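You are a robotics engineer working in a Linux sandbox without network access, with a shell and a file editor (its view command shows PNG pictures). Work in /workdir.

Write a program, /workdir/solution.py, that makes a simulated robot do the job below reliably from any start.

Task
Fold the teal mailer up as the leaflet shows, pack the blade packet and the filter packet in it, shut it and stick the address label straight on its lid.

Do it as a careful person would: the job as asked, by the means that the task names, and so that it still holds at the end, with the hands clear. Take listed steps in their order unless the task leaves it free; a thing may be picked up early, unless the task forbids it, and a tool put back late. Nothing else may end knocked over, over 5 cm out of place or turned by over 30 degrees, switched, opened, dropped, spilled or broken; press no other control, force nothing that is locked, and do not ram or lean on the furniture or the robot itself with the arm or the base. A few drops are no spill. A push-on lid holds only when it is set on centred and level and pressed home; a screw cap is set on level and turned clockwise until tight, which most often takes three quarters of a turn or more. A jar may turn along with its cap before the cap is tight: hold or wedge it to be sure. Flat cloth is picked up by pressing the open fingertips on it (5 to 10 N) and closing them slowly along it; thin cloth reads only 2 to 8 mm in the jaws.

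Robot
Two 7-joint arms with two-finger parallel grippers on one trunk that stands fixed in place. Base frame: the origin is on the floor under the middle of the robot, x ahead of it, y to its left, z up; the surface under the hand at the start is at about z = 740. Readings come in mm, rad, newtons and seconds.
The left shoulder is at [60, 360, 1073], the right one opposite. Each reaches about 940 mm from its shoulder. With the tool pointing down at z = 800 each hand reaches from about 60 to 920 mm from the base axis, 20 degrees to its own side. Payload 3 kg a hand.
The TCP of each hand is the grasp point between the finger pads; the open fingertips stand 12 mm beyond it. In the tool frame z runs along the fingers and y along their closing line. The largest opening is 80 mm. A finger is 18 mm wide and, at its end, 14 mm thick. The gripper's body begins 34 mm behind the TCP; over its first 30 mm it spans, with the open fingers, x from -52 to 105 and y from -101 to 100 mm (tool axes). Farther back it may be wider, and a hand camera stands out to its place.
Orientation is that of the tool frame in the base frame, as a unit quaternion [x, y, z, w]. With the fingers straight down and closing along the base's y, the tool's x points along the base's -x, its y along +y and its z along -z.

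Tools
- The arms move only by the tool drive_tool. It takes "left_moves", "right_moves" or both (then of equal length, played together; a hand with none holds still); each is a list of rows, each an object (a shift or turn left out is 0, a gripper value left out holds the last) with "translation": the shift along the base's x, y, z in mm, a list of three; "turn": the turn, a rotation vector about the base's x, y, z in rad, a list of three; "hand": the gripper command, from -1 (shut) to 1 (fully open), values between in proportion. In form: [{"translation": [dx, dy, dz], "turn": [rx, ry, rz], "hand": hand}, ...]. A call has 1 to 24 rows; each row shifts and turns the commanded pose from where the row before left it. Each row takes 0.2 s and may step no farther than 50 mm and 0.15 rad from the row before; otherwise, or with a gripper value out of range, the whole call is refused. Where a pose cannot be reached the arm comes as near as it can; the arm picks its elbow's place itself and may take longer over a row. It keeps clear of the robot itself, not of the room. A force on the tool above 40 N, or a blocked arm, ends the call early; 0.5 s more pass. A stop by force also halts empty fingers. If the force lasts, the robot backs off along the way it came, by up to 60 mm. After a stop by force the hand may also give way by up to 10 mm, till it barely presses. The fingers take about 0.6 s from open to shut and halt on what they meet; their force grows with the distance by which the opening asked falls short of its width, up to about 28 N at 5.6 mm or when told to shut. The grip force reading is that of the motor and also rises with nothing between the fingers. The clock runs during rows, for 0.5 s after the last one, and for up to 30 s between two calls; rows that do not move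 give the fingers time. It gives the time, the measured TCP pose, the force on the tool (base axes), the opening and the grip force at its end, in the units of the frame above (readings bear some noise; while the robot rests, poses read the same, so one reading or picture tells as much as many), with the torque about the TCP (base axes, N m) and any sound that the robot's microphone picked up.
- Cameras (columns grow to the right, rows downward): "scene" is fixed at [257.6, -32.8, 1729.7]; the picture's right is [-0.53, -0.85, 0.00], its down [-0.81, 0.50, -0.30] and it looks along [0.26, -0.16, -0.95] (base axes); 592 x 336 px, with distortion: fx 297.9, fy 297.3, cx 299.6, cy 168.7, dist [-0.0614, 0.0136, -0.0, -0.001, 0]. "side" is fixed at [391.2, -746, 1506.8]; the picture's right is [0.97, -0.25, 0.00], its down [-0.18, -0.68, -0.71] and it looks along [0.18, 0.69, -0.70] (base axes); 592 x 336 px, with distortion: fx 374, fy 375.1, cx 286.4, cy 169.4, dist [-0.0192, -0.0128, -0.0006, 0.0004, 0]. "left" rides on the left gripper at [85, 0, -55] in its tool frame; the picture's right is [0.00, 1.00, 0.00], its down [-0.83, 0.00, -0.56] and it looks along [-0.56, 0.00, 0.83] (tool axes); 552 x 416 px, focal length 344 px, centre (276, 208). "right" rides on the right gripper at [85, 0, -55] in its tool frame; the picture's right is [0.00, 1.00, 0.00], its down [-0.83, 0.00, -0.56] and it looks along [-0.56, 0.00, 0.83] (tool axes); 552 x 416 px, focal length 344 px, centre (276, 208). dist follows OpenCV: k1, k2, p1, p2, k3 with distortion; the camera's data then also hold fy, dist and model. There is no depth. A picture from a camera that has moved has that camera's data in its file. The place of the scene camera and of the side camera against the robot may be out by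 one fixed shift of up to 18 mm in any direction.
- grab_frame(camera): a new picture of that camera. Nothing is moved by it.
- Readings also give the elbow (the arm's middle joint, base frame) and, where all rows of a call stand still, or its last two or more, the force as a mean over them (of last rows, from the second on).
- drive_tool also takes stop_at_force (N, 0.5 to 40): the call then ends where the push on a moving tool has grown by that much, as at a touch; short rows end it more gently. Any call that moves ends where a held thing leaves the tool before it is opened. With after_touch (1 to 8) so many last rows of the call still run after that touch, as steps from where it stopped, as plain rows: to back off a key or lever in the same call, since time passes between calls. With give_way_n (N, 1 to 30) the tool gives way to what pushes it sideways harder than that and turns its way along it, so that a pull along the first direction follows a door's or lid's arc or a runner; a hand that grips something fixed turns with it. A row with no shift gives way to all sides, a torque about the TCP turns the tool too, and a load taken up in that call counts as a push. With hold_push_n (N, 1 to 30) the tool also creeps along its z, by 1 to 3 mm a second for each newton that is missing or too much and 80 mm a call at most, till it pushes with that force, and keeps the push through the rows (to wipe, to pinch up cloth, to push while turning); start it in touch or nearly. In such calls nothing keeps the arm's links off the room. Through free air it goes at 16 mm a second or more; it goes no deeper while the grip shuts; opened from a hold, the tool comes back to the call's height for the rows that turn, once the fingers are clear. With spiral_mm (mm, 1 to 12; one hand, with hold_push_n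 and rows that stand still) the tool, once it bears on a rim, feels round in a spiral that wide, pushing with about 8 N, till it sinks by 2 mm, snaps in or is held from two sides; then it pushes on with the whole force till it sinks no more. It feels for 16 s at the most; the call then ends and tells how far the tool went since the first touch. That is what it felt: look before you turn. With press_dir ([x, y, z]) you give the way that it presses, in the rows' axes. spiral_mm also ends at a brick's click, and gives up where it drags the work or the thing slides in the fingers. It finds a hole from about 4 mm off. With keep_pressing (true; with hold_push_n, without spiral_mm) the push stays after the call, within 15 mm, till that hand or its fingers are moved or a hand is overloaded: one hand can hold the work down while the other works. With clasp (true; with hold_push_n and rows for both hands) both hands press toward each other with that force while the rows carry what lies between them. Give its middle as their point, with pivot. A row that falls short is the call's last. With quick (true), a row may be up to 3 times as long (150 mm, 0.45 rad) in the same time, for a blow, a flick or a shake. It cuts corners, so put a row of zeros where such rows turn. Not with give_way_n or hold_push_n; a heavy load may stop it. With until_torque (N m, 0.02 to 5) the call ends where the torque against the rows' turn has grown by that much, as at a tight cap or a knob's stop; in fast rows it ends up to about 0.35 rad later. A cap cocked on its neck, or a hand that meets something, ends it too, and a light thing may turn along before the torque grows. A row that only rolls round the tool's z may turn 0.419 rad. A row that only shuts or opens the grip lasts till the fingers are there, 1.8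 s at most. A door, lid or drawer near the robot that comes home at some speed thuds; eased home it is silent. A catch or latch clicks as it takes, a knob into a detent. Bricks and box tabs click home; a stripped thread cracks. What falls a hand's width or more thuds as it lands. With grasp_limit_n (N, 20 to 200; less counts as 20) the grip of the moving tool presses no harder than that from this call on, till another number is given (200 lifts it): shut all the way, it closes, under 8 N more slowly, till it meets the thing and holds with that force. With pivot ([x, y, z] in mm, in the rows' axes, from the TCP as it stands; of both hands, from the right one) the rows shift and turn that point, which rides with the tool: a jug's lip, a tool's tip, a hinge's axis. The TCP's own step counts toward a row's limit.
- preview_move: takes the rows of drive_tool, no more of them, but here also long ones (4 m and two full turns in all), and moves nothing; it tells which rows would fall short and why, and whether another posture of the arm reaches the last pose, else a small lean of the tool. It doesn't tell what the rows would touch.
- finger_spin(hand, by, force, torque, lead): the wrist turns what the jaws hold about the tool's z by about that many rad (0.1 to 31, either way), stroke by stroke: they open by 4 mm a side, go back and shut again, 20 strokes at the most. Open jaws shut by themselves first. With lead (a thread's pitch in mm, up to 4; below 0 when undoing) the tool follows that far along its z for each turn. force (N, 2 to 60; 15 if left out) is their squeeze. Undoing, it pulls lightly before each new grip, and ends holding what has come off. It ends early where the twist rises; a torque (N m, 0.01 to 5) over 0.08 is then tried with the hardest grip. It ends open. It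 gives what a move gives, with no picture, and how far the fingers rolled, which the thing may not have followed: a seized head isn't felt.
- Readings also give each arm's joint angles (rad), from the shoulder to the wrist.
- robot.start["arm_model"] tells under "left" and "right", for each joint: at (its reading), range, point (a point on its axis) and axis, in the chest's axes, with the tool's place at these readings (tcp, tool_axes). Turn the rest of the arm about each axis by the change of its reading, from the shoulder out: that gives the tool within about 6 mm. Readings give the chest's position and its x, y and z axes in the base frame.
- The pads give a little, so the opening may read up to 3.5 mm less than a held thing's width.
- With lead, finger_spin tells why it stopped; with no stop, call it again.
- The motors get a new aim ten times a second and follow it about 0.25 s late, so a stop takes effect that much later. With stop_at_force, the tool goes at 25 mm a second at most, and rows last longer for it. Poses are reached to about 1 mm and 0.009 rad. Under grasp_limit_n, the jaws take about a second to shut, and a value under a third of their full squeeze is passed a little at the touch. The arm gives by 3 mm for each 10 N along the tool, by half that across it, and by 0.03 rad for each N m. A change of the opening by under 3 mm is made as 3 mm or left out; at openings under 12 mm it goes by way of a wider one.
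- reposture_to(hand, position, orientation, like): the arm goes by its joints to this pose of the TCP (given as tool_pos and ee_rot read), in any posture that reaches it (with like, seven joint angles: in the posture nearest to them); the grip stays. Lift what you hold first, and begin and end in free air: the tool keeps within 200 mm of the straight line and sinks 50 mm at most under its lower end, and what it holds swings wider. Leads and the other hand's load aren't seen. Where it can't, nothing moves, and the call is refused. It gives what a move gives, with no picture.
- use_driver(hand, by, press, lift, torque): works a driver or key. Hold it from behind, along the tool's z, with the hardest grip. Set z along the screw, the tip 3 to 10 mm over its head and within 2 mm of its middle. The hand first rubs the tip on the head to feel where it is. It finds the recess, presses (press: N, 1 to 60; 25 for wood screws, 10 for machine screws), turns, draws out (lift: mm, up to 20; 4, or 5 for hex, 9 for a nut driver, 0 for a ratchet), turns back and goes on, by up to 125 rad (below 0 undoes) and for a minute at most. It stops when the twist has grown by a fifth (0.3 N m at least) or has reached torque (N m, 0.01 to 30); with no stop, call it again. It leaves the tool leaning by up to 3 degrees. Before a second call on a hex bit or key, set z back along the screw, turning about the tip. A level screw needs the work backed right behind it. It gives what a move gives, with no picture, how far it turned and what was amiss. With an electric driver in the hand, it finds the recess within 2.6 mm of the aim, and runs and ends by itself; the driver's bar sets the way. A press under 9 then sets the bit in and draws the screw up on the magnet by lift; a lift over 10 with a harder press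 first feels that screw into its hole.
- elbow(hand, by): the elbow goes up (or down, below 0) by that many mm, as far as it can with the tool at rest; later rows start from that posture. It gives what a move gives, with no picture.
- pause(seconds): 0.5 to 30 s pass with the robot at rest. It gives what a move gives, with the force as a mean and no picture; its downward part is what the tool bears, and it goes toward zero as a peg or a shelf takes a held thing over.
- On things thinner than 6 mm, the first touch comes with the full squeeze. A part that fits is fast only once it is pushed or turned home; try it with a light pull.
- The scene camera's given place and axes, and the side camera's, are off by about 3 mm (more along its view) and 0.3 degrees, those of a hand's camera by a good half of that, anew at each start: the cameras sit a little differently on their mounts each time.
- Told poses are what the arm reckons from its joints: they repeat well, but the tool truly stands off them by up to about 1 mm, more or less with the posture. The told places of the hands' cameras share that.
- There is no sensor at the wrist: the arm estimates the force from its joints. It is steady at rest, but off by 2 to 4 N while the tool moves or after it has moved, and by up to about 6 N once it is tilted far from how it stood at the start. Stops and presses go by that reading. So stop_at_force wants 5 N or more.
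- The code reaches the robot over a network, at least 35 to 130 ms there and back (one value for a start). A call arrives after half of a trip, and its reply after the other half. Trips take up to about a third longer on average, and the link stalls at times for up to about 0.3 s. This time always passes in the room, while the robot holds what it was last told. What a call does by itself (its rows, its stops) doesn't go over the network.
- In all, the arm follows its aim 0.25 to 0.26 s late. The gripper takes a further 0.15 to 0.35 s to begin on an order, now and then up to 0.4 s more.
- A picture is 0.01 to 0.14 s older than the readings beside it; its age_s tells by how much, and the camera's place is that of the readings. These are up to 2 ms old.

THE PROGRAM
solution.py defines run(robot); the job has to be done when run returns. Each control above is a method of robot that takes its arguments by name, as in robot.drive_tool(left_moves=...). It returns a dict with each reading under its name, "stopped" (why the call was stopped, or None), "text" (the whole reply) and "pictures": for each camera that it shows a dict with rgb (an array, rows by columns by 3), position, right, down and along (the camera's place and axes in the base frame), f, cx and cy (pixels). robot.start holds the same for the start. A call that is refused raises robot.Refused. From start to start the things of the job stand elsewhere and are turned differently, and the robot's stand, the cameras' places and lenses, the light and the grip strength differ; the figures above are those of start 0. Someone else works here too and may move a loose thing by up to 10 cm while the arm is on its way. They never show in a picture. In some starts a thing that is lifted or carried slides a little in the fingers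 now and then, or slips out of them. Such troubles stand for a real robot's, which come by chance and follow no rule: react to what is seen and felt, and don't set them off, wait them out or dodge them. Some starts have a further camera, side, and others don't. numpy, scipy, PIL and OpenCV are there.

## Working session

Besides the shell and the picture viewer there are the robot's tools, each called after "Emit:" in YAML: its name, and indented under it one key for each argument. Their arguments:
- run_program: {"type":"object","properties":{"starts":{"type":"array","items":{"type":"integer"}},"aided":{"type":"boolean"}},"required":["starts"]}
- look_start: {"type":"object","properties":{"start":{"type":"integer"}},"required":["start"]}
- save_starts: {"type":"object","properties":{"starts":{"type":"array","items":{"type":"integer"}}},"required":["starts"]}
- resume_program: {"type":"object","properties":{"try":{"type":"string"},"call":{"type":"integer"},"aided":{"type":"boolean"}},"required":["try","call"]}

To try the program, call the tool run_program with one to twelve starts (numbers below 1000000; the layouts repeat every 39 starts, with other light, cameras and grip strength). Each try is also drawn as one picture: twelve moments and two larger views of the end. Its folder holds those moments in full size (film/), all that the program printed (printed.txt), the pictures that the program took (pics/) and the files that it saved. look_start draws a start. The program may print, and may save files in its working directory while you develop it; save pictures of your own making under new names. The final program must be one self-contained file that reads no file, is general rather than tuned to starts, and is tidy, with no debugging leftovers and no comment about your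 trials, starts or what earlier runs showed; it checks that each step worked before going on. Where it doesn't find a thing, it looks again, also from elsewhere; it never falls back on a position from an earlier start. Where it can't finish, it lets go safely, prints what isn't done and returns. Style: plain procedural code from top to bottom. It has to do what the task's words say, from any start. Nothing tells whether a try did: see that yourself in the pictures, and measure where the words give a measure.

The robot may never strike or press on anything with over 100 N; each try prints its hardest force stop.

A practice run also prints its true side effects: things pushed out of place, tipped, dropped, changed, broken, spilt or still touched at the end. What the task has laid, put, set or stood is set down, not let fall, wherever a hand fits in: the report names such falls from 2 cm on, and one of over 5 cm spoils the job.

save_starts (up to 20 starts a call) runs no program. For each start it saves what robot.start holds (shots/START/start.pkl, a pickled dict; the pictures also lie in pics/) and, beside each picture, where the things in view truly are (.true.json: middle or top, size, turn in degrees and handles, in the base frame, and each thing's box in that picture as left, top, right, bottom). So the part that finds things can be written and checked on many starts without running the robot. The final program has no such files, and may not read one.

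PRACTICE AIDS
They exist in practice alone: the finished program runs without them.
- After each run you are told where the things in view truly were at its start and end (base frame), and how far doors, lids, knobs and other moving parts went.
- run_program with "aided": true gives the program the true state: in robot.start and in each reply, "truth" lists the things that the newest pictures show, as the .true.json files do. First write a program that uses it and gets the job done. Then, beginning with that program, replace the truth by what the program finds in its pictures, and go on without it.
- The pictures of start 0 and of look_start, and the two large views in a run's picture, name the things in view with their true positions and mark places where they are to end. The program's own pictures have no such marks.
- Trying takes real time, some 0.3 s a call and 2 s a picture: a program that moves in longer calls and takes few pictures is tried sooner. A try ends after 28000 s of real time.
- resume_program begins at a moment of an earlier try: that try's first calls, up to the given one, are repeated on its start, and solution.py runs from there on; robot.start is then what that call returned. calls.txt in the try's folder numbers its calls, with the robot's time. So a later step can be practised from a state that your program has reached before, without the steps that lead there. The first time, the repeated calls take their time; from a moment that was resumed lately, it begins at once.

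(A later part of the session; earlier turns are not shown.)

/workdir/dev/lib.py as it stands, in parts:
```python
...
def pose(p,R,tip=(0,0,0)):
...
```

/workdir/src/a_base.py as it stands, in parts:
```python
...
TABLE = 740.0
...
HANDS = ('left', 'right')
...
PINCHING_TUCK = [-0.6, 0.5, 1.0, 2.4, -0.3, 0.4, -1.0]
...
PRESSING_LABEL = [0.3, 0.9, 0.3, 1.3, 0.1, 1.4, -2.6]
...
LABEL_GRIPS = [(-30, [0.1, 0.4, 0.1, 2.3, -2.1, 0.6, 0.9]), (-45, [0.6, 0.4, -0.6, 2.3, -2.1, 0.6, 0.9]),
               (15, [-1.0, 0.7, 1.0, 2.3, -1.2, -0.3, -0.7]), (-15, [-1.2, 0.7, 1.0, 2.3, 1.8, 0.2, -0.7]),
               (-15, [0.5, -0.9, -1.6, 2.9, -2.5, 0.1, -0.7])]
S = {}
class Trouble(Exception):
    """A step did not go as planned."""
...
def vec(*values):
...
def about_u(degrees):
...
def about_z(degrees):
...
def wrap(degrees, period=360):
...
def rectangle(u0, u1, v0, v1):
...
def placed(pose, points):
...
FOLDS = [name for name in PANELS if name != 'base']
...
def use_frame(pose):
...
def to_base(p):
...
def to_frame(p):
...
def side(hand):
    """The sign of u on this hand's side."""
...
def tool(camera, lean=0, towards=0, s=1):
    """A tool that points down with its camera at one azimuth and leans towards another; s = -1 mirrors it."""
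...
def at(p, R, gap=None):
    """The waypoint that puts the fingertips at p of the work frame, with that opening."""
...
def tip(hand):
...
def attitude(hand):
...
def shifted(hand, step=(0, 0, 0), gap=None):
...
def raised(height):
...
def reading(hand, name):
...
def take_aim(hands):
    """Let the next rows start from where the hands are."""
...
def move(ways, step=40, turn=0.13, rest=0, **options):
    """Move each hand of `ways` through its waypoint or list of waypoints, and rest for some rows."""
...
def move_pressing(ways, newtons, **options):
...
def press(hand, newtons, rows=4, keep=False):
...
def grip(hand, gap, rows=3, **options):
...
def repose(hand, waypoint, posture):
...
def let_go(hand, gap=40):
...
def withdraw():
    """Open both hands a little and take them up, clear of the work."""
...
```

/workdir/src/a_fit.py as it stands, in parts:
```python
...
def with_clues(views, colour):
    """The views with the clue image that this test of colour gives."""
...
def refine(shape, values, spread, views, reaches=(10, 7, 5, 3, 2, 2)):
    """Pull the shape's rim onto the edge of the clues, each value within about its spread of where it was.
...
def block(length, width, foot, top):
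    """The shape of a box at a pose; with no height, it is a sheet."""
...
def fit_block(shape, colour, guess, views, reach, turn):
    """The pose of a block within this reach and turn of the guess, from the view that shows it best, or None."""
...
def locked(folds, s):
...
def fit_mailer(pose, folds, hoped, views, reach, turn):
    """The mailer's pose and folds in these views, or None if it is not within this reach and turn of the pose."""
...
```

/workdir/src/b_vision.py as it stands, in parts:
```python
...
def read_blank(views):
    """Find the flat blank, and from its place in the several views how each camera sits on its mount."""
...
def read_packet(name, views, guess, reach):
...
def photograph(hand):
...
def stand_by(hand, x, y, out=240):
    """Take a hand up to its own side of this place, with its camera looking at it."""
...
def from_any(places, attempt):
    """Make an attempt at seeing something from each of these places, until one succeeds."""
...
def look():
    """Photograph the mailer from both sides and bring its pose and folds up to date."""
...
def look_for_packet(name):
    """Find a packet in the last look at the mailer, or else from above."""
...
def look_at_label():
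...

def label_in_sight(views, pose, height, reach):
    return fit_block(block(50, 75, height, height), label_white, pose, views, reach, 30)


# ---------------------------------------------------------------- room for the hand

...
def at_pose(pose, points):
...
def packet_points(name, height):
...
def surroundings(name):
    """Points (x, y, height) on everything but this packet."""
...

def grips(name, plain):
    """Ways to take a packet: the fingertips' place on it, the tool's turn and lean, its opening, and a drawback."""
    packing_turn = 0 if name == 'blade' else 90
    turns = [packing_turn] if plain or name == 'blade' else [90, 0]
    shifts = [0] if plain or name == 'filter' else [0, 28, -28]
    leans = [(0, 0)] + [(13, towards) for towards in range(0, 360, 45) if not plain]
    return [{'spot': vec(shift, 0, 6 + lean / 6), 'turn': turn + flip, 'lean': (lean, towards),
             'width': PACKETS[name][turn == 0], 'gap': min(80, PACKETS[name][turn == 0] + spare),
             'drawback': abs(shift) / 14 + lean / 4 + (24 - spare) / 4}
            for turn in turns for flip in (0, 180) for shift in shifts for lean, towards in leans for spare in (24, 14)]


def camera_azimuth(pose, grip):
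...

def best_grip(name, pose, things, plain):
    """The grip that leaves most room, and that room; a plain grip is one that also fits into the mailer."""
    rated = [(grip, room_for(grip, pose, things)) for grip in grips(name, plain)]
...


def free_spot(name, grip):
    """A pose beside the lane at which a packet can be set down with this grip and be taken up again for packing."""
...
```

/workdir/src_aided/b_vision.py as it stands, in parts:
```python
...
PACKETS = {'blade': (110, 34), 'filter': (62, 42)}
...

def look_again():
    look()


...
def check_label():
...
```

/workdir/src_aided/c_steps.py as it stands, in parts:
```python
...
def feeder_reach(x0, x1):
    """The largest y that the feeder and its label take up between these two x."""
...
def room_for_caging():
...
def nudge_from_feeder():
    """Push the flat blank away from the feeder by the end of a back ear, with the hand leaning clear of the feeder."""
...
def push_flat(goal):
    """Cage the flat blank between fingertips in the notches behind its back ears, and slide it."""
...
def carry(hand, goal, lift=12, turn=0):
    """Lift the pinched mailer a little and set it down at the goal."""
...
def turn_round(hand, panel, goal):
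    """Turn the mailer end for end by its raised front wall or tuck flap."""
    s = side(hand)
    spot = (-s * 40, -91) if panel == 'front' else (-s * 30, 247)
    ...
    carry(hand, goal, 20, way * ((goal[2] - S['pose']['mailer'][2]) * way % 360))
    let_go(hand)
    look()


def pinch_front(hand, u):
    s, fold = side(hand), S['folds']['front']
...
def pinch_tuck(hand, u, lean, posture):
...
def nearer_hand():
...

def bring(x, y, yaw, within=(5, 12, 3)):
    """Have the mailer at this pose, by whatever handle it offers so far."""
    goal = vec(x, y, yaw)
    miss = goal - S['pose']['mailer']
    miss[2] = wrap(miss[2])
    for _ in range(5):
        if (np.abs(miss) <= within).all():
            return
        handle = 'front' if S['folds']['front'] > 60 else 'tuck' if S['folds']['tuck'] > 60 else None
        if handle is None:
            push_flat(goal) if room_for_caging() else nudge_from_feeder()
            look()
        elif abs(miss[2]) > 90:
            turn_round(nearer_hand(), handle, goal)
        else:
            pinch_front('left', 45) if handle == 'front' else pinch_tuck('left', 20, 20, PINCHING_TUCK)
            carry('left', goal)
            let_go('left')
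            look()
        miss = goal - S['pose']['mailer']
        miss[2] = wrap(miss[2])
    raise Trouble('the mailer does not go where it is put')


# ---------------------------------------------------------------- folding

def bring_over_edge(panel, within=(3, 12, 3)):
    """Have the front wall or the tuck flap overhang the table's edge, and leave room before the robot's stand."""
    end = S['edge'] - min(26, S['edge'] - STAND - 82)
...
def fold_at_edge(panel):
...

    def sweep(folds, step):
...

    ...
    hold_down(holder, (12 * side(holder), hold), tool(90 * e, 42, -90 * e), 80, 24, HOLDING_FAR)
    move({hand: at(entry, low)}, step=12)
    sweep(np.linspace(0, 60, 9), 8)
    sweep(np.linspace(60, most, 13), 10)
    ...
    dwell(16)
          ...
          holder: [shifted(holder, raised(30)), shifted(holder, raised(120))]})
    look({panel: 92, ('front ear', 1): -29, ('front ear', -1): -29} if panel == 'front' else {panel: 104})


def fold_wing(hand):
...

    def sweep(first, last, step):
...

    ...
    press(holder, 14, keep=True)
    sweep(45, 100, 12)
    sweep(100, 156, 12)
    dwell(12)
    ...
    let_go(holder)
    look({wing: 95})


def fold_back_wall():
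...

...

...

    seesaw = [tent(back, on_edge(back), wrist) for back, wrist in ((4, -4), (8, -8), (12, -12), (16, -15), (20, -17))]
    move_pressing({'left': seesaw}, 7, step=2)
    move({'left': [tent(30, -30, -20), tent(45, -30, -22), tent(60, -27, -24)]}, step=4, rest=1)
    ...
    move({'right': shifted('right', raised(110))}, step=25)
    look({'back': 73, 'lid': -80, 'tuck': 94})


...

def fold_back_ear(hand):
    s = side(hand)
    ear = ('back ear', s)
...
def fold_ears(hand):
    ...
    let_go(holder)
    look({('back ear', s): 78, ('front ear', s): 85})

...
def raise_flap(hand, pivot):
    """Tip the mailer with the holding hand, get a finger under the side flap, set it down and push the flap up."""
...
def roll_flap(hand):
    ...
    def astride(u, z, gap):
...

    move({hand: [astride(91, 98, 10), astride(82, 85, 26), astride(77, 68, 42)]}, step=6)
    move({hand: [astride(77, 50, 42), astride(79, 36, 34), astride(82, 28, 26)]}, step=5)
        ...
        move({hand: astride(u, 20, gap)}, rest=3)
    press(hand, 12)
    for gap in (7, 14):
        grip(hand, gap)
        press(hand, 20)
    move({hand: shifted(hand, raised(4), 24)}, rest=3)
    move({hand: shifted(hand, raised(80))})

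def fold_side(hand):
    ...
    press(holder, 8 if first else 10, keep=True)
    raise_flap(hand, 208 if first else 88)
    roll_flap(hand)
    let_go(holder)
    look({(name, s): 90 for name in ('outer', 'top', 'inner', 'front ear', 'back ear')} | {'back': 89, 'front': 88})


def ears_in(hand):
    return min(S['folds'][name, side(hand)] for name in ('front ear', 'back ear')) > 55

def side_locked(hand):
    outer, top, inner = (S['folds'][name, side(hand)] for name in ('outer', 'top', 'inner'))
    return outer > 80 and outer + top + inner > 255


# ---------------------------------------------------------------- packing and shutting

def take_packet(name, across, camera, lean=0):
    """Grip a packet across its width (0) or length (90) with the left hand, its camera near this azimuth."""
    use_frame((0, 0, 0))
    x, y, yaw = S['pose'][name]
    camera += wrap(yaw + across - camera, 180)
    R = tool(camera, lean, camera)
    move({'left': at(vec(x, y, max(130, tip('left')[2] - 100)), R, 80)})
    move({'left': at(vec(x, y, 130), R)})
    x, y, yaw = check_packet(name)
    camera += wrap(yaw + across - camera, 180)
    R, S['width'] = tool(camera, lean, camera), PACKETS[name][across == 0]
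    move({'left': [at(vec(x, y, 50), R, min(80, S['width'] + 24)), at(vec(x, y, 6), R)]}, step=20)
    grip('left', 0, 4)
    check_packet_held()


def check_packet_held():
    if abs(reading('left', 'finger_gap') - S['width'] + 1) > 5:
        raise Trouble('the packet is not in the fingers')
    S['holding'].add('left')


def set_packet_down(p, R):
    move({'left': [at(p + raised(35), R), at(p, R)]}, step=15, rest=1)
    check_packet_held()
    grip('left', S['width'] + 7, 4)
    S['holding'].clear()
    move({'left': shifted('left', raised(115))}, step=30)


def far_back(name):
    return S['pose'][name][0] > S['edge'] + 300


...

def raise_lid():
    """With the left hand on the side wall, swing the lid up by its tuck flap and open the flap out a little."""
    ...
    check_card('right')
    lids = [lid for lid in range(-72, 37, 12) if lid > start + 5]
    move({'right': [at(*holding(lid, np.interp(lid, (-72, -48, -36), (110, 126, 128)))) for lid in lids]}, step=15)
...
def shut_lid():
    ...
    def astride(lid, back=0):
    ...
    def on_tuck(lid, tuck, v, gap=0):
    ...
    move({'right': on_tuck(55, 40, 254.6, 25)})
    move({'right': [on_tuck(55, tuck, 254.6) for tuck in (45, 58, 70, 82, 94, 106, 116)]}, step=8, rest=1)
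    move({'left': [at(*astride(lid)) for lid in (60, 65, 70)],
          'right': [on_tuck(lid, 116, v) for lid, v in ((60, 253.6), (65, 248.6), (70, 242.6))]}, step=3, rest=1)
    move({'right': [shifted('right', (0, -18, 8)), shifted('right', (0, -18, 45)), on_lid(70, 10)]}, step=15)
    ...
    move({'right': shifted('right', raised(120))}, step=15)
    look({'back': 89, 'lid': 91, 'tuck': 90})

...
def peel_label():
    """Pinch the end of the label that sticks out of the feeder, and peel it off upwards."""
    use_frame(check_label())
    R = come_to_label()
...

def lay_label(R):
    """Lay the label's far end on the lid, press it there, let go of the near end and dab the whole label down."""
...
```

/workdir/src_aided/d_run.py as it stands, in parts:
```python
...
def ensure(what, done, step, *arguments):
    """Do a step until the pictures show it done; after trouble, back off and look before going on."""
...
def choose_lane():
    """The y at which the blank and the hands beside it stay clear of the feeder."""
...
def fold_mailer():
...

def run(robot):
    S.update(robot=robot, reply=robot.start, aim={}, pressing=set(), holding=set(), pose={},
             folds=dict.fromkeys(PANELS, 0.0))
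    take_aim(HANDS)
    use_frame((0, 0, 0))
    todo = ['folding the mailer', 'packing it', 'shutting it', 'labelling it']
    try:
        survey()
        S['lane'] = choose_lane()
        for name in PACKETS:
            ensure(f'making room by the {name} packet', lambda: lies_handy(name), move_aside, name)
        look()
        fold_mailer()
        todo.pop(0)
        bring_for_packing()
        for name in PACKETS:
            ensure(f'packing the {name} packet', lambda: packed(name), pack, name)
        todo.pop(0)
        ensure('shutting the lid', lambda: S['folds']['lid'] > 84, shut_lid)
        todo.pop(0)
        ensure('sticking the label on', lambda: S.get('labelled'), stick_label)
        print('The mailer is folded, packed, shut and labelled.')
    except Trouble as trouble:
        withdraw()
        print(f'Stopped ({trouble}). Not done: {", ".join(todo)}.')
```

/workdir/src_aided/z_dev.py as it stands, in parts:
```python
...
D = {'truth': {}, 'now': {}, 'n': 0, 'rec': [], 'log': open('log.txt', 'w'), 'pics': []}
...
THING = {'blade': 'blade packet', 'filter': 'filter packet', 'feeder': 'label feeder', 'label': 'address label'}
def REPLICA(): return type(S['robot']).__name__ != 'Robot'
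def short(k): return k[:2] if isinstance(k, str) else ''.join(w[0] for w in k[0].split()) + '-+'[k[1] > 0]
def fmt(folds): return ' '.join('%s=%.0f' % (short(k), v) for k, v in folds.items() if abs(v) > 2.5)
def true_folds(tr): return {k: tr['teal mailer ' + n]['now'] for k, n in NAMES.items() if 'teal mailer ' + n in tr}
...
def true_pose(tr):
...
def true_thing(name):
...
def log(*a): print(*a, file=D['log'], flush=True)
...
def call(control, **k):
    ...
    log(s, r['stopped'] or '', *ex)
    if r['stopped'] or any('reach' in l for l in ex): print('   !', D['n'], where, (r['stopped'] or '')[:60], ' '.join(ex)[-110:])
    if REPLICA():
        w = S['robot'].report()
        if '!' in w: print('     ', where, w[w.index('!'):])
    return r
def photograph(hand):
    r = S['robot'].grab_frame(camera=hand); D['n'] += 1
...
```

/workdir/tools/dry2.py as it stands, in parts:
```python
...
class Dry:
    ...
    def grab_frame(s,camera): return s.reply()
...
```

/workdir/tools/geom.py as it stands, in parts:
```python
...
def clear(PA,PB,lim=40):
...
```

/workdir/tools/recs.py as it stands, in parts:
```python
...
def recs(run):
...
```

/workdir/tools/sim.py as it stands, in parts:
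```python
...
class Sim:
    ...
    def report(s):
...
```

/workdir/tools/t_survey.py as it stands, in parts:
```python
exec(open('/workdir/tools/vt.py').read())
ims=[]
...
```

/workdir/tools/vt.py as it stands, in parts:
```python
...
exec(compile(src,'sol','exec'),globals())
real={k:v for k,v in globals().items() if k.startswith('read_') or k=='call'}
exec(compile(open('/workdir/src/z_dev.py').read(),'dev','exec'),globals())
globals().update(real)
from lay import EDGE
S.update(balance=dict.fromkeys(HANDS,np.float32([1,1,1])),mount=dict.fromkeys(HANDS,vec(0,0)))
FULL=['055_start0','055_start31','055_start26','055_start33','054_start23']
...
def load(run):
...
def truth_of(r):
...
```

```bash
cd /workdir; python - <<'E'
p='src/c_steps.py'; s=open(p).read()
def rep(a,b,n=1):
    global s
    assert s.count(a)>=1,a
    s=s.replace(a,b)
def between(a,b,new):
    global s
    i=s.index(a); j=s.index(b,i) if b else len(s)
    s=s[:i]+new+s[j:]
between("def bring(x, y, yaw","# ---------------------------------------------------------------- folding",'''def bring(x, y, yaw, within=(5, 12, 3)):
    """Have the mailer at this pose, by whatever handle it offers so far."""
    def miss():
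        dx, dy, turn = vec(x, y, yaw) - S['pose']['mailer']
        return vec(dx, dy, wrap(turn))

    aim = vec(x, y, yaw)
    for _ in range(6):
        before = np.abs(miss())
        if (before <= within).all():
            return
        handle = 'front' if S['folds']['front'] > 60 else 'tuck' if S['folds']['tuck'] > 60 else None
        if handle is None:
            push_flat(aim) if room_for_caging() else nudge_from_feeder()
        elif before[2] > 90:
            turn_round(nearer_hand(), handle, aim)
        else:
            pinch_front('left', 45) if handle == 'front' else pinch_tuck('left', 20, 20, PINCHING_TUCK)
            carry('left', aim)
            let_go('left')
        look()
        if max(*before, *np.abs(miss())) < 20:
            aim = aim + 0.7 * miss()
    if (np.abs(miss()) > within).any():
        raise Trouble('the mailer does not go where it is put')


''')
rep("    let_go(hand)\n    look()\n\n\ndef pinch_front","    let_go(hand)\n\n\ndef pinch_front")
rep("""    move({hand: at(entry, low)}, step=12)
""","""    S['hoped'] = {panel: 92, ('front ear', 1): -29, ('front ear', -1): -29} if panel == 'front' else {panel: 104}
    move({hand: at(entry, low)}, step=12)
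""")
rep("    look({panel: 92, ('front ear', 1): -29, ('front ear', -1): -29} if panel == 'front' else {panel: 104})\n","    look()\n")
rep("    sweep(45, 100, 12)\n","    S['hoped'] = {wing: 93}\n    sweep(45, 100, 12)\n")
rep("look({wing: 95})","look()")
rep("    move_pressing({'left': seesaw}","    S['hoped'] = {'back': 73, 'lid': -80, 'tuck': 100}\n    move_pressing({'left': seesaw}")
rep("look({'back': 73, 'lid': -80, 'tuck': 94})","look()")
rep("    fold_back_ear(hand)\n    fold_front","    S['hoped'] = {('back ear', s): 78, ('front ear', s): 85}\n    fold_back_ear(hand)\n    fold_front")
rep("look({('back ear', s): 78, ('front ear', s): 85})","look()")
rep("""    press(hand, 12)
    for gap in (7, 14):
        grip(hand, gap)
        press(hand, 20)
""","""    press(hand, 12)
    for again, gap in enumerate((7, 14, 5, 15, 3, 12)):
        if again < 2 or S['clicks'] < 2:
            grip(hand, gap)
            press(hand, 20 + 2 * again)
""")
rep("    move({hand: [astride(91, 98, 10)","    S['clicks'] = 0\n    move({hand: [astride(91, 98, 10)")
rep("    raise_flap(hand, 208 if first else 88)\n","    S['hoped'] = {(name, s): 90 for name in ('outer', 'top', 'inner')} | {'back': 89}\n    raise_flap(hand, 208 if first else 88)\n")
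rep("""    look({(name, s): 90 for name in ('outer', 'top', 'inner', 'front ear', 'back ear')} | {'back': 89, 'front': 88})
""","""    look()
    if side_locked(hand):
        S['folds'].update({('front ear', s): 90, ('back ear', s): 90})
""")
between("def ears_in","def raise_lid",'''def side_locked(hand):
    return locked(S['folds'], side(hand))


def ears_in(hand):
    return side_locked(hand) or min(S['folds'][name, side(hand)] for name in ('front ear', 'back ear')) > 55


# ---------------------------------------------------------------- packing

def on_packet(hold, pose, height=0, gap=None):
    """The left hand's waypoint for this hold on a packet that is so high over this pose."""
    use_frame(pose)
    return at(hold['spot'] + raised(height), tool(hold['turn'], *hold['lean']), gap)


def travel(hold, pose, height, gap=None, step=35):
    """Take the left hand over a pose, turning it the way that its wrist allows."""
    (p0, R0), goal = S['aim']['left'], on_packet(hold, pose, height, gap)
    x, y, _ = R0.apply([1, 0, 0])
    turn = camera_azimuth(pose, hold) - (wrap(np.degrees(np.arctan2(y, x)) - 135) + 135)
    move({'left': [((p0 + goal[0]) / 2, about_z(turn / 2) * R0, gap), goal]}, step=step)


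def come_over(name, plain):
    """Bring the open left hand down over a packet, following it in the hand's pictures; gives the hold to use."""
    stand_by('left', *S['pose'][name][:2], 0)
    for _ in range(4):
        planned = S['pose'][name]
        hold, room = best_hold(name, planned, surroundings(name), plain)
        if room < (0 if plain else -6):
            raise Trouble(f'there is no room to grip the {name} packet')
        for height in (125, 45):
            travel(hold, S['pose'][name], height, 80)
            try:
                read_packet(name, [photograph('left')], S['pose'][name], 110)
            except Trouble:
                continue
            if np.abs(S['pose'][name] - planned).max() > 12:
                move({'left': shifted('left', raised(125 - height))})
                break
        else:
            return hold
    raise Trouble(f'the {name} packet does not lie still')


def check_packet_held():
    if reading('left', 'finger_gap') < 8:
        raise Trouble('the packet is not in the fingers')
    S['holding'].add('left')


def take_packet(name, plain):
    hold = come_over(name, plain)
    move({'left': on_packet(hold, S['pose'][name], 24, hold['gap'])}, step=15, rest=2)
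    move({'left': on_packet(hold, S['pose'][name])}, stop_at_force=12)
    grip('left', 0, 4)
    check_packet_held()
    move({'left': shifted('left', raised(26))}, step=15)
    return hold


def set_packet_down(hold, pose, height):
    """Lower the packet to this height or until it bears on something, and let go."""
    check_packet_held()
    try:
        move({'left': on_packet(hold, pose, height)}, stop_at_force=9)
    except Trouble:
        if reading('left', 'finger_gap') < 8 or tip('left')[2] > 40:
            raise
    grip('left', reading('left', 'finger_gap') + 8, 4)
    S['holding'].clear()
    move({'left': shifted('left', raised(115))}, step=30)


def easy_to_take(name):
    return best_hold(name, S['pose'][name], surroundings(name), True)[1] > 4


def lies_handy(name):
    """Whether a packet is out of the mailer's way and can be taken up for packing."""
    return at_pose(S['pose'][name], packet_points(name, 0))[:, 1].min() > S['lane'] + 234 and easy_to_take(name)


def move_aside(name):
    """Lay a packet on bare table beside the lane."""
    hold = take_packet(name, False)
    spot = free_spot(name, hold)
    travel(hold, spot, 28)
    S['pose'][name] = spot
    set_packet_down(hold, spot, 0.5)
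    grip('left', 80)
    try:
        read_packet(name, [photograph('left')], spot, 60)
    except Trouble:
        look_for_packet(name)


def bring_for_packing():
    x = min(535, S['edge'] + 215)
    bring(x, max(-40, feeder_reach(x - 100, x + 200) + 170), 90, (15, 20, 6))


def pack(name):
    """Lay the blade packet along the back wall, or the filter packet in front of it."""
    bring_for_packing()
    if not easy_to_take(name):
        move_aside(name)
    hold = take_packet(name, True)
    use_frame(S['pose']['mailer'])
    yaw = S['pose']['mailer'][2] - hold['turn'] + (0 if name == 'blade' else 90)
    beside, inside, in_place = (vec(*to_base((u, v, 0))[:2], yaw) for u, v in
                                ([(175, -10), (0, 2), (0, 28)] if name == 'blade' else [(150, -20), (0, -14), (0, -14)]))
    travel(hold, beside, 76 if S['pose'][name][1] < beside[1] else 50)
    move({'left': [on_packet(hold, beside, 90), on_packet(hold, inside, 90), on_packet(hold, inside, 36)]}, step=30)
    set_packet_down(hold, inside, 11)
    use_frame(S['pose']['mailer'])
    if name == 'blade':
        R = tool(90)
        move({'left': at(vec(0, -32, 127), R, 40)})
        move({'left': at(vec(0, -32, 45), R)}, step=20)
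        move({'left': at(vec(0, -32, 16.5), R)}, stop_at_force=12)
        move({'left': at(vec(0, 2, 16.5), R)}, step=6, rest=1)
        move({'left': [shifted('left', (0, -5, 0)), shifted('left', (0, -5, 120))]}, step=30)
    S['pose'][name] = in_place
    look()
    look_for_packet(name)


def packed(name):
    use_frame(S['pose']['mailer'])
    u, v, _ = np.abs(to_frame(vec(*S['pose'][name][:2], TABLE)))
    return u < 65 and v < 45


# ---------------------------------------------------------------- shutting

''')
rep("    lids = [lid for","    S['hoped'] = {'lid': 91, 'tuck': 88}\n    lids = [lid for")
rep("for tuck in (45, 58, 70, 82, 94, 106, 116)]}","for tuck in (45, 58, 70, 82, 94, 106, 116, 126)]}")
rep("[on_tuck(lid, 116, v) for lid, v in ((60, 253.6), (65, 248.6), (70, 242.6))]","[on_tuck(*place) for place in ((60, 126, 253.6), (65, 122, 248.6), (70, 116, 242.6))]")
rep("look({'back': 89, 'lid': 91, 'tuck': 90})","look()")
rep("use_frame(check_label())","use_frame(look_at_label())")
between("def lay_label(R)",None,'''def lay_label():
    """Lay the label's far end on the lid, press it there and let go of the near end."""
    R, finger = peel_label(), tool(90, 35, 90)
    use_frame(label_place())
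    repose('left', at(vec(-30, 60, 200), finger), PRESSING_LABEL)
    repose('right', at(vec(60, -40, 220), R), LABEL_GRIPS[0][1])
    move({'right': at(vec(0, -9, 160), R), 'left': shifted('left', gap=80)}, step=30, rest=4)
    u, v, turn = read_held_label(photograph('left'))
    back = about_z(-turn)

    def righted(*p):
        return at(back.apply(vec(*p) - (u, v, 0)), back * R)

    move({'right': righted(0, -9, 106), 'left': shifted('left', gap=0)}, step=10)
    move({'right': righted(0, -21, 78), 'left': at(vec(0, 30, 110), finger)}, step=4, rest=2)
    move({'left': [at(vec(0, 20, 80), finger), at(vec(0, 20, 66), finger)]}, step=8)
    press('left', 10, 6, keep=True)
    across = attitude('right').apply([0, 7, 0])
    move({'right': shifted('right', across * np.sign(across[2]), 14)}, rest=4)
    move({'right': [shifted('right', (0, -30, 0)), shifted('right', (10, -60, 50))]}, step=4)
    move({'left': shifted('left', raised(20)), 'right': shifted('right', (150, 0, 110))}, step=20)
    look()


def dab_label():
    """Press the label down all over, lifting the fingertips clear between presses."""
    use_frame(label_on_lid())
    finger = tool(90, 10, 90)
    repose('left', at(vec(0, 20, 200), finger), PRESSING_LABEL)
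    move({'left': at(vec(0, 20, 90), finger, 0)}, rest=3)
    for v in (19, 31, 6, -6, -19, -31):
        for u in (-10, 10):
            move({'left': [at(vec(u, v - 7, 74), finger), at(vec(u, v - 7, 65), finger)]}, step=10)
            press('left', 8, 5)
            move({'left': shifted('left', raised(13))}, step=15)
    move({'left': shifted('left', raised(70))}, step=15)
    S['dabbed'] = True
    look()
''')
open(p,'w').write(s)

p='src/b_vision.py'; s=open(p).read()
import re
i=s.index("# ---------------------------------------------------------------- room for the hand")
t=s[i:]
t=t.replace('def grips','def holds').replace('best_grip','best_hold').replace('grips(','holds(')
t=re.sub(r'\bgrip\b','hold',t)
s=s[:i]+t
between("def label_in_sight","# ---------------------------------------------------------------- room",'''def label_place():
    """Where the label is to lie on the lid, with its far end towards the back wall."""
    mailer = S['pose']['mailer']
    return vec(*placed(mailer, [(20, 1)])[0], mailer[2] - 180)


def label_on_lid():
    """The label's pose on the lid in the last look, or None."""
    return fit_block(block(50, 75, 60, 60), label_white, label_place(), S['views'], 44, 42)


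def read_held_label(view):
    """How far (u, v, turn) the label has slid from where it hangs in the right hand when all is well."""
    def shape(slide, view):
        flat = np.c_[placed(slide, rectangle(-25, 25, -37.5, 37.5)), np.zeros(4)]
        return [to_base(about_u(-44).apply(flat) + (0, 9, 143))]

    views = with_clues([view], label_white)
    fits = [refine(shape, vec(u, v, turn), [8, 8, 12], views) for u in (-6, 6) for v in (-4, 4) for turn in (-12, 12)]
    slide, match = max(fits, key=lambda fit: fit[1])
    S['match'] = match
    if match < 0.4:
        raise Trouble('the label is not in the fingers')
    return slide


''')
open(p,'w').write(s)

p='src/d_run.py'; s=open(p).read()
rep("            look_again()\n","            look()\n            if step in (move_aside, pack):\n                look_for_packet(*arguments)\n")
between("def run(robot)",None,'''def run(robot):
    S.update(robot=robot, reply=robot.start, aim={}, pressing=set(), holding=set(), clicks=0, balance={}, pose={},
             folds=dict.fromkeys(FOLDS, 0.0), hoped={}, dabbed=False)
    take_aim(HANDS)
    use_frame((0, 0, 0))
    todo = ['folding the mailer', 'packing it', 'shutting it', 'labelling it']
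    try:
        from_any([620, 550, 670], survey)
        S['lane'] = choose_lane()
        for name in PACKETS:
            ensure(f'making room by the {name} packet', lambda: lies_handy(name), move_aside, name)
        look()
        fold_mailer()
        todo.pop(0)
        for name in PACKETS:
            ensure(f'packing the {name} packet', lambda: packed(name), pack, name)
        todo.pop(0)
        ensure('shutting the lid', lambda: S['folds']['lid'] > 78, shut_lid)
        todo.pop(0)
        ensure('laying the label on', lambda: label_on_lid() is not None, lay_label)
        ensure('pressing the label down', lambda: S['dabbed'], dab_label)
        print('The mailer is folded, packed, shut and labelled.')
    except Trouble as trouble:
        withdraw()
        print(f'Stopped ({trouble}). Not done: {", ".join(todo)}.')
''')
open(p,'w').write(s)
E
sed -i 's/best_grip/best_hold/g' tools/t_survey.py
sed -i 's/{a_base,b_vision,c_steps,d_run,z_dev}/{a_base,a_fit,b_vision,c_steps,d_run,z_dev}/' tools/mkdev; grep -n "hold" src/b_vision.py | head -30; cat tools/recs.py | head -30; ls dev | tail
```

```text
259:def holds(name, plain):
271:def camera_azimuth(pose, hold):
272:    return (pose[2] + hold['turn'] + 45) % 360 - 45
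275:def room_for(hold, pose, things):
276:    """The clearance of the left hand when it holds a packet at this pose; none where its wrist can't turn so far."""
277:    if not 20 < camera_azimuth(pose, hold) < 250:
279:    hand = tool(hold['turn'], *hold['lean']).apply(hand_points(hold['gap'])) + hold['spot']
283:def best_hold(name, pose, things, plain):
284:    """The hold that leaves most room, and that room; a plain hold is one that also fits into the mailer."""
285:    rated = [(hold, room_for(hold, pose, things)) for hold in holds(name, plain)]
289:def free_spot(name, hold):
290:    """A pose beside the lane at which a packet can be set down with this hold and be taken up again for packing."""
292:    yaw = 180 if hold['turn'] in (0, 270) else 0
299:                room = min(room, room_for(hold, pose, things) + 4, best_hold(name, pose, things, True)[1] + 4)
import pickle,cv2,numpy as np,sys
def recs(run):
    out=[]
    with open(f'/workdir/runs/{run}/rec.pkl','rb') as f:
        while True:
            try: r=pickle.load(f)
            except EOFError: break
            for v in r['views']: v['rgb']=cv2.imdecode(v['rgb'],1)
            r['run']=run; out.append(r)
    return out
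def sheet(ims,path,cols=3,scale=1):
    h=max(i.shape[0] for i in ims); w=max(i.shape[1] for i in ims); rows=-(-len(ims)//cols); S=np.zeros((rows*h,cols*w,3),np.uint8)
    for k,i in enumerate(ims): S[k//cols*h:k//cols*h+i.shape[0],k%cols*w:k%cols*w+i.shape[1]]=i
    cv2.imwrite(path,cv2.resize(S,None,fx=scale,fy=scale,interpolation=cv2.INTER_AREA if scale<1 else cv2.INTER_CUBIC)[...,::-1])
c.py
d.py
e1.py
e2.py
e3.py
e4.py
e5.py
label.py
lib.py
ops.py
```

```bash
cd /workdir; python - <<'E'
p='src/c_steps.py'; s=open(p).read()
a="    travel(hold, beside, 76 if S['pose'][name][1] < beside[1] else 50)\n"
assert a in s
s=s.replace(a,"""    height = 50 if S['pose'][name][1] > beside[1] else 130
    if height > 50:
        move({'left': on_packet(hold, S['pose'][name], height)})
    travel(hold, beside, height)
""")
open(p,'w').write(s)
p='src/z_dev.py'; s=open(p).read()
i=s.index("def photograph(hand):")
s=s[:i]+'''_photograph = photograph
def photograph(hand):
    r = S['robot'].grab_frame(camera=hand); D['n'] += 1
    if 'truth' in r: D['now'].update({t['name']: t for t in r['truth']}); D['truth'].update(D['now'])
    return {**r['pictures'][hand], 'hand': hand, 'gap': float(reading(hand, 'finger_gap'))}
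_in_reach = in_reach
def in_reach(*a):
    D['n'] += 1; return _in_reach(*a)
def state(): return pickle.loads(pickle.dumps({k: v for k, v in S.items() if k not in ('robot', 'reply', 'views', 'aim')}))
def record(kind, views, **more):
    pics = [{**v, 'rgb': cv2.imencode('.png', np.ascontiguousarray(v['rgb']))[1]} for v in views]
    with open('rec.pkl', 'ab') as f: pickle.dump({'kind': kind, 'n': D['n'], 'views': pics, 'truth': dict(D['truth']), 'now': dict(D['now']), 'S': state(), **more}, f)
def say(*a): print('%d %.0fs' % (D['n'], S['reply']['time']), *a); log('#', *a)
def off(p, t, period=360): return '' if t is None or p is None else 'e(%.0f %.0f %.0f)' % (*(p - t)[:2], wrap(p[2] - t[2], period))
REAL = {k: v for k, v in globals().items() if k.startswith('read_') or k in ('label_on_lid', 'balance_colours')}
def balance_colours(views): record('table', views); return REAL['balance_colours'](views)
def read_clutter(views):
    REAL['read_clutter'](views); P = S['pose']
    say('edge %.0f' % S['edge'], np.round(P['mailer']), off(P['mailer'], true_pose(D['now'])), 'mount', *np.round(list(S['mount'].values()), 1))
def read_mailer(views, reach, turn):
    record('mailer', views, reach=reach, turn=turn); old, hoped = S['pose']['mailer'], S['hoped']
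    REAL['read_mailer'](views, reach, turn); p = S['pose']['mailer']; tf = true_folds(D['now']); F = S['folds']
    bad = ' '.join('%s:%.0f/%.0f' % (short(k), F[k], v) for k, v in tf.items() if abs(F[k] - v) > 7); tp = true_pose(D['now'])
    e = off(p, tp) if tp is not None and np.abs(wrap(p - tp)).max() > 2.5 else ''
    say(traceback.extract_stack()[-5].name[:12], '(%.0f %.0f %.0f)' % tuple(p), e, '' if S['match'] > 0.75 else 'm%.2f' % S['match'], fmt({k: v for k, v in F.items() if abs(v - D.get('shown', {}).get(k, 0)) > 9}), bad)
    D['shown'] = dict(F)
def read_packet(name, views, guess, reach):
    record('packet', views, name=name, guess=guess, reach=reach)
    try: REAL['read_packet'](name, views, guess, reach)
    except Trouble: say(name, 'unseen m%.2f' % S['match']); raise
    p, t = S['pose'][name], true_thing(name); log('#', name, np.round(p), off(p, t, 180), '%.2f' % S['match'])
    if t is not None and np.abs(wrap(p - t, 180)).max() > 5 or S['match'] < 0.7 or np.abs(p - guess)[:2].max() > 10 and reach < 200: say(name, np.round(p), off(p, t, 180), 'm%.2f' % S['match'])
def read_label(views, guess, reach):
    record('label', views, guess=guess, reach=reach); REAL['read_label'](views, guess, reach); p, t = S['pose']['label'], true_thing('label')
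    log('# label', np.round(p), off(p, t), S['match'])
    if t is not None and np.abs(wrap(p - t)).max() > 3.5 or S['match'] < 0.7: say('label', np.round(p), off(p, t), 'm%.2f' % S['match'])
def read_held_label(view):
    record('held', [view]); r = REAL['read_held_label'](view); say('held', np.round(r), 'm%.2f' % S['match']); return r
def label_on_lid():
    p = REAL['label_on_lid']()
    if p is not None and D.get('lol') != D['n']: D['lol'] = D['n']; say('on lid', off(p, label_place()), 'm%.2f' % S['match'])
    return p

_run = run
def run(robot):
    try: _run(robot)
    except Exception as e: print('CRASH', repr(e), [(f.name, f.lineno) for f in traceback.extract_tb(e.__traceback__)][-4:])
'''
s=s.replace("""    if REPLICA():
        w = S['robot'].report()
        if '!' in w: print('     ', where, w[w.index('!'):])
""","").replace("def REPLICA(): return type(S['robot']).__name__ != 'Robot'\n","")
s=s.replace("    if r['stopped'] or any('reach' in l for l in ex): print(","    if r['stopped'] and 'stop_at_force' not in k or any('reach' in l for l in ex): print(")
open(p,'w').write(s)
s=open('tools/vt.py').read()
s=s.replace("k.startswith('read_') or k=='call'","k.startswith('read_') or k in ('call','label_on_lid','balance_colours')")
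open('tools/vt.py','w').write(s)
E
cat > tools/mkres <<'E'
#!/usr/bin/env python
"""mkres RUN N: build a solution that goes on from the look recorded at call N of RUN"""
import sys,pickle,base64,zlib,subprocess; sys.path.insert(0,'/workdir/tools')
from recs import *
R=[r for r in recs(sys.argv[1]) if r['kind']=='mailer' and r['n']<=int(sys.argv[2])]; r=R[-1]; print('state of call',r['n'])
extra=sys.argv[3] if len(sys.argv)>3 else ''
open('/tmp/res.py','w').write(f'''
import base64, zlib
def survey(x):
    S.update(pickle.loads(zlib.decompress(base64.b64decode({base64.b64encode(zlib.compress(pickle.dumps(r['S'])))!r})))); S['pressing'] = set(); S['holding'] = set(); D['n'] = {sys.argv[2]}
    S['reply'].setdefault('time', 0); S['lane0'] = S['lane']
def choose_lane(): return S['lane0']
def lies_handy(name): return True
{extra}
''')
subprocess.run(['/workdir/tools/mkdev','/tmp/res.py'])
E
chmod +x tools/mkres; tools/mkdev; python -m pyflakes solution.py 2>/dev/null | grep -v redefinition | head
cat > /tmp/t3.py <<'E'
exec(open('/workdir/tools/vt.py').read())
for run in FULL[:3]:
    R=load(run); balance_colours(R[0]['views']); read_blank(R[0]['views'])
    for r in R:
        if r['kind']=='held':
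            S['origin'],S['axes']=r['frame'][0],Rot.from_quat(r['frame'][1])
            try: print(run,np.round(read_held_label(r['views'][0]),1),S['match'])
            except Trouble as t: print(t,S['match'])
        if r['kind']=='flat':
            pose,folds=truth_of(r); f=fit_mailer(pose+(30,-40,10),folds,{},r['views'],120,30); print('flat',f and np.round(f[0]-pose,1),S['match'])
    for r in [r for r in R if r['kind']=='mailer'][-5:]:
        S['pose']['mailer'],_=truth_of(r); S['views']=r['views']; p=label_on_lid(); print('  lid',off(p,true_thing('label')),S['match'])
E
OMP_NUM_THREADS=1 python /tmp/t3.py
```

```text
1747 solution.pyTraceback (most recent call last):
  File "/tmp/t3.py", line 3, in <module>
    R=load(run); balance_colours(R[0]['views']); read_blank(R[0]['views'])
                                                 ~~~~~~~~~~^^^^^^^^^^^^^^^
  File "sol", line 661, in read_blank
KeyError: 'pose'
```

```bash
cd /workdir; sed -i "s/^S.update(balance/S.update(pose={},balance/" tools/vt.py; OMP_NUM_THREADS=1 python /tmp/t3.py
```

```text
flat [0.  0.9 0.1] 0.9
055_start0 [ 0.4  1.2 -1.7] 0.768595041322314
the label is not in the fingers 0.13559322033898305
  lid  0.0
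  lid  0.0
  lid  0.0
  lid e(1 1 2) 1.0
  lid e(1 1 2) 1.0
flat [-1. -0. -0.] 0.8865740740740741
flat [-1.5  0.5  0.2] 0.7545008183306056
055_start31 [-2.4  1.3 -0. ] 0.784
the label is not in the fingers 0.1889763779527559
  lid  0.0
  lid e(-2 1 1) 1.0
  lid e(-1 1 2) 1.0
  lid e(-2 1 2) 1.0
  lid e(-1 2 2) 1.0
flat [ 0.7 -2.   0.3] 0.766497461928934
055_start26 [ 3.5  2.8 -1. ] 0.744
the label is not in the fingers 0.04132231404958678
the label is not in the fingers 0.03305785123966942
  lid  0.0
  lid e(-1 -3 2) 1.0
  lid e(-1 -2 1) 1.0
  lid e(-1 -2 1) 1.0
  lid e(-1 -3 1) 1.0
```

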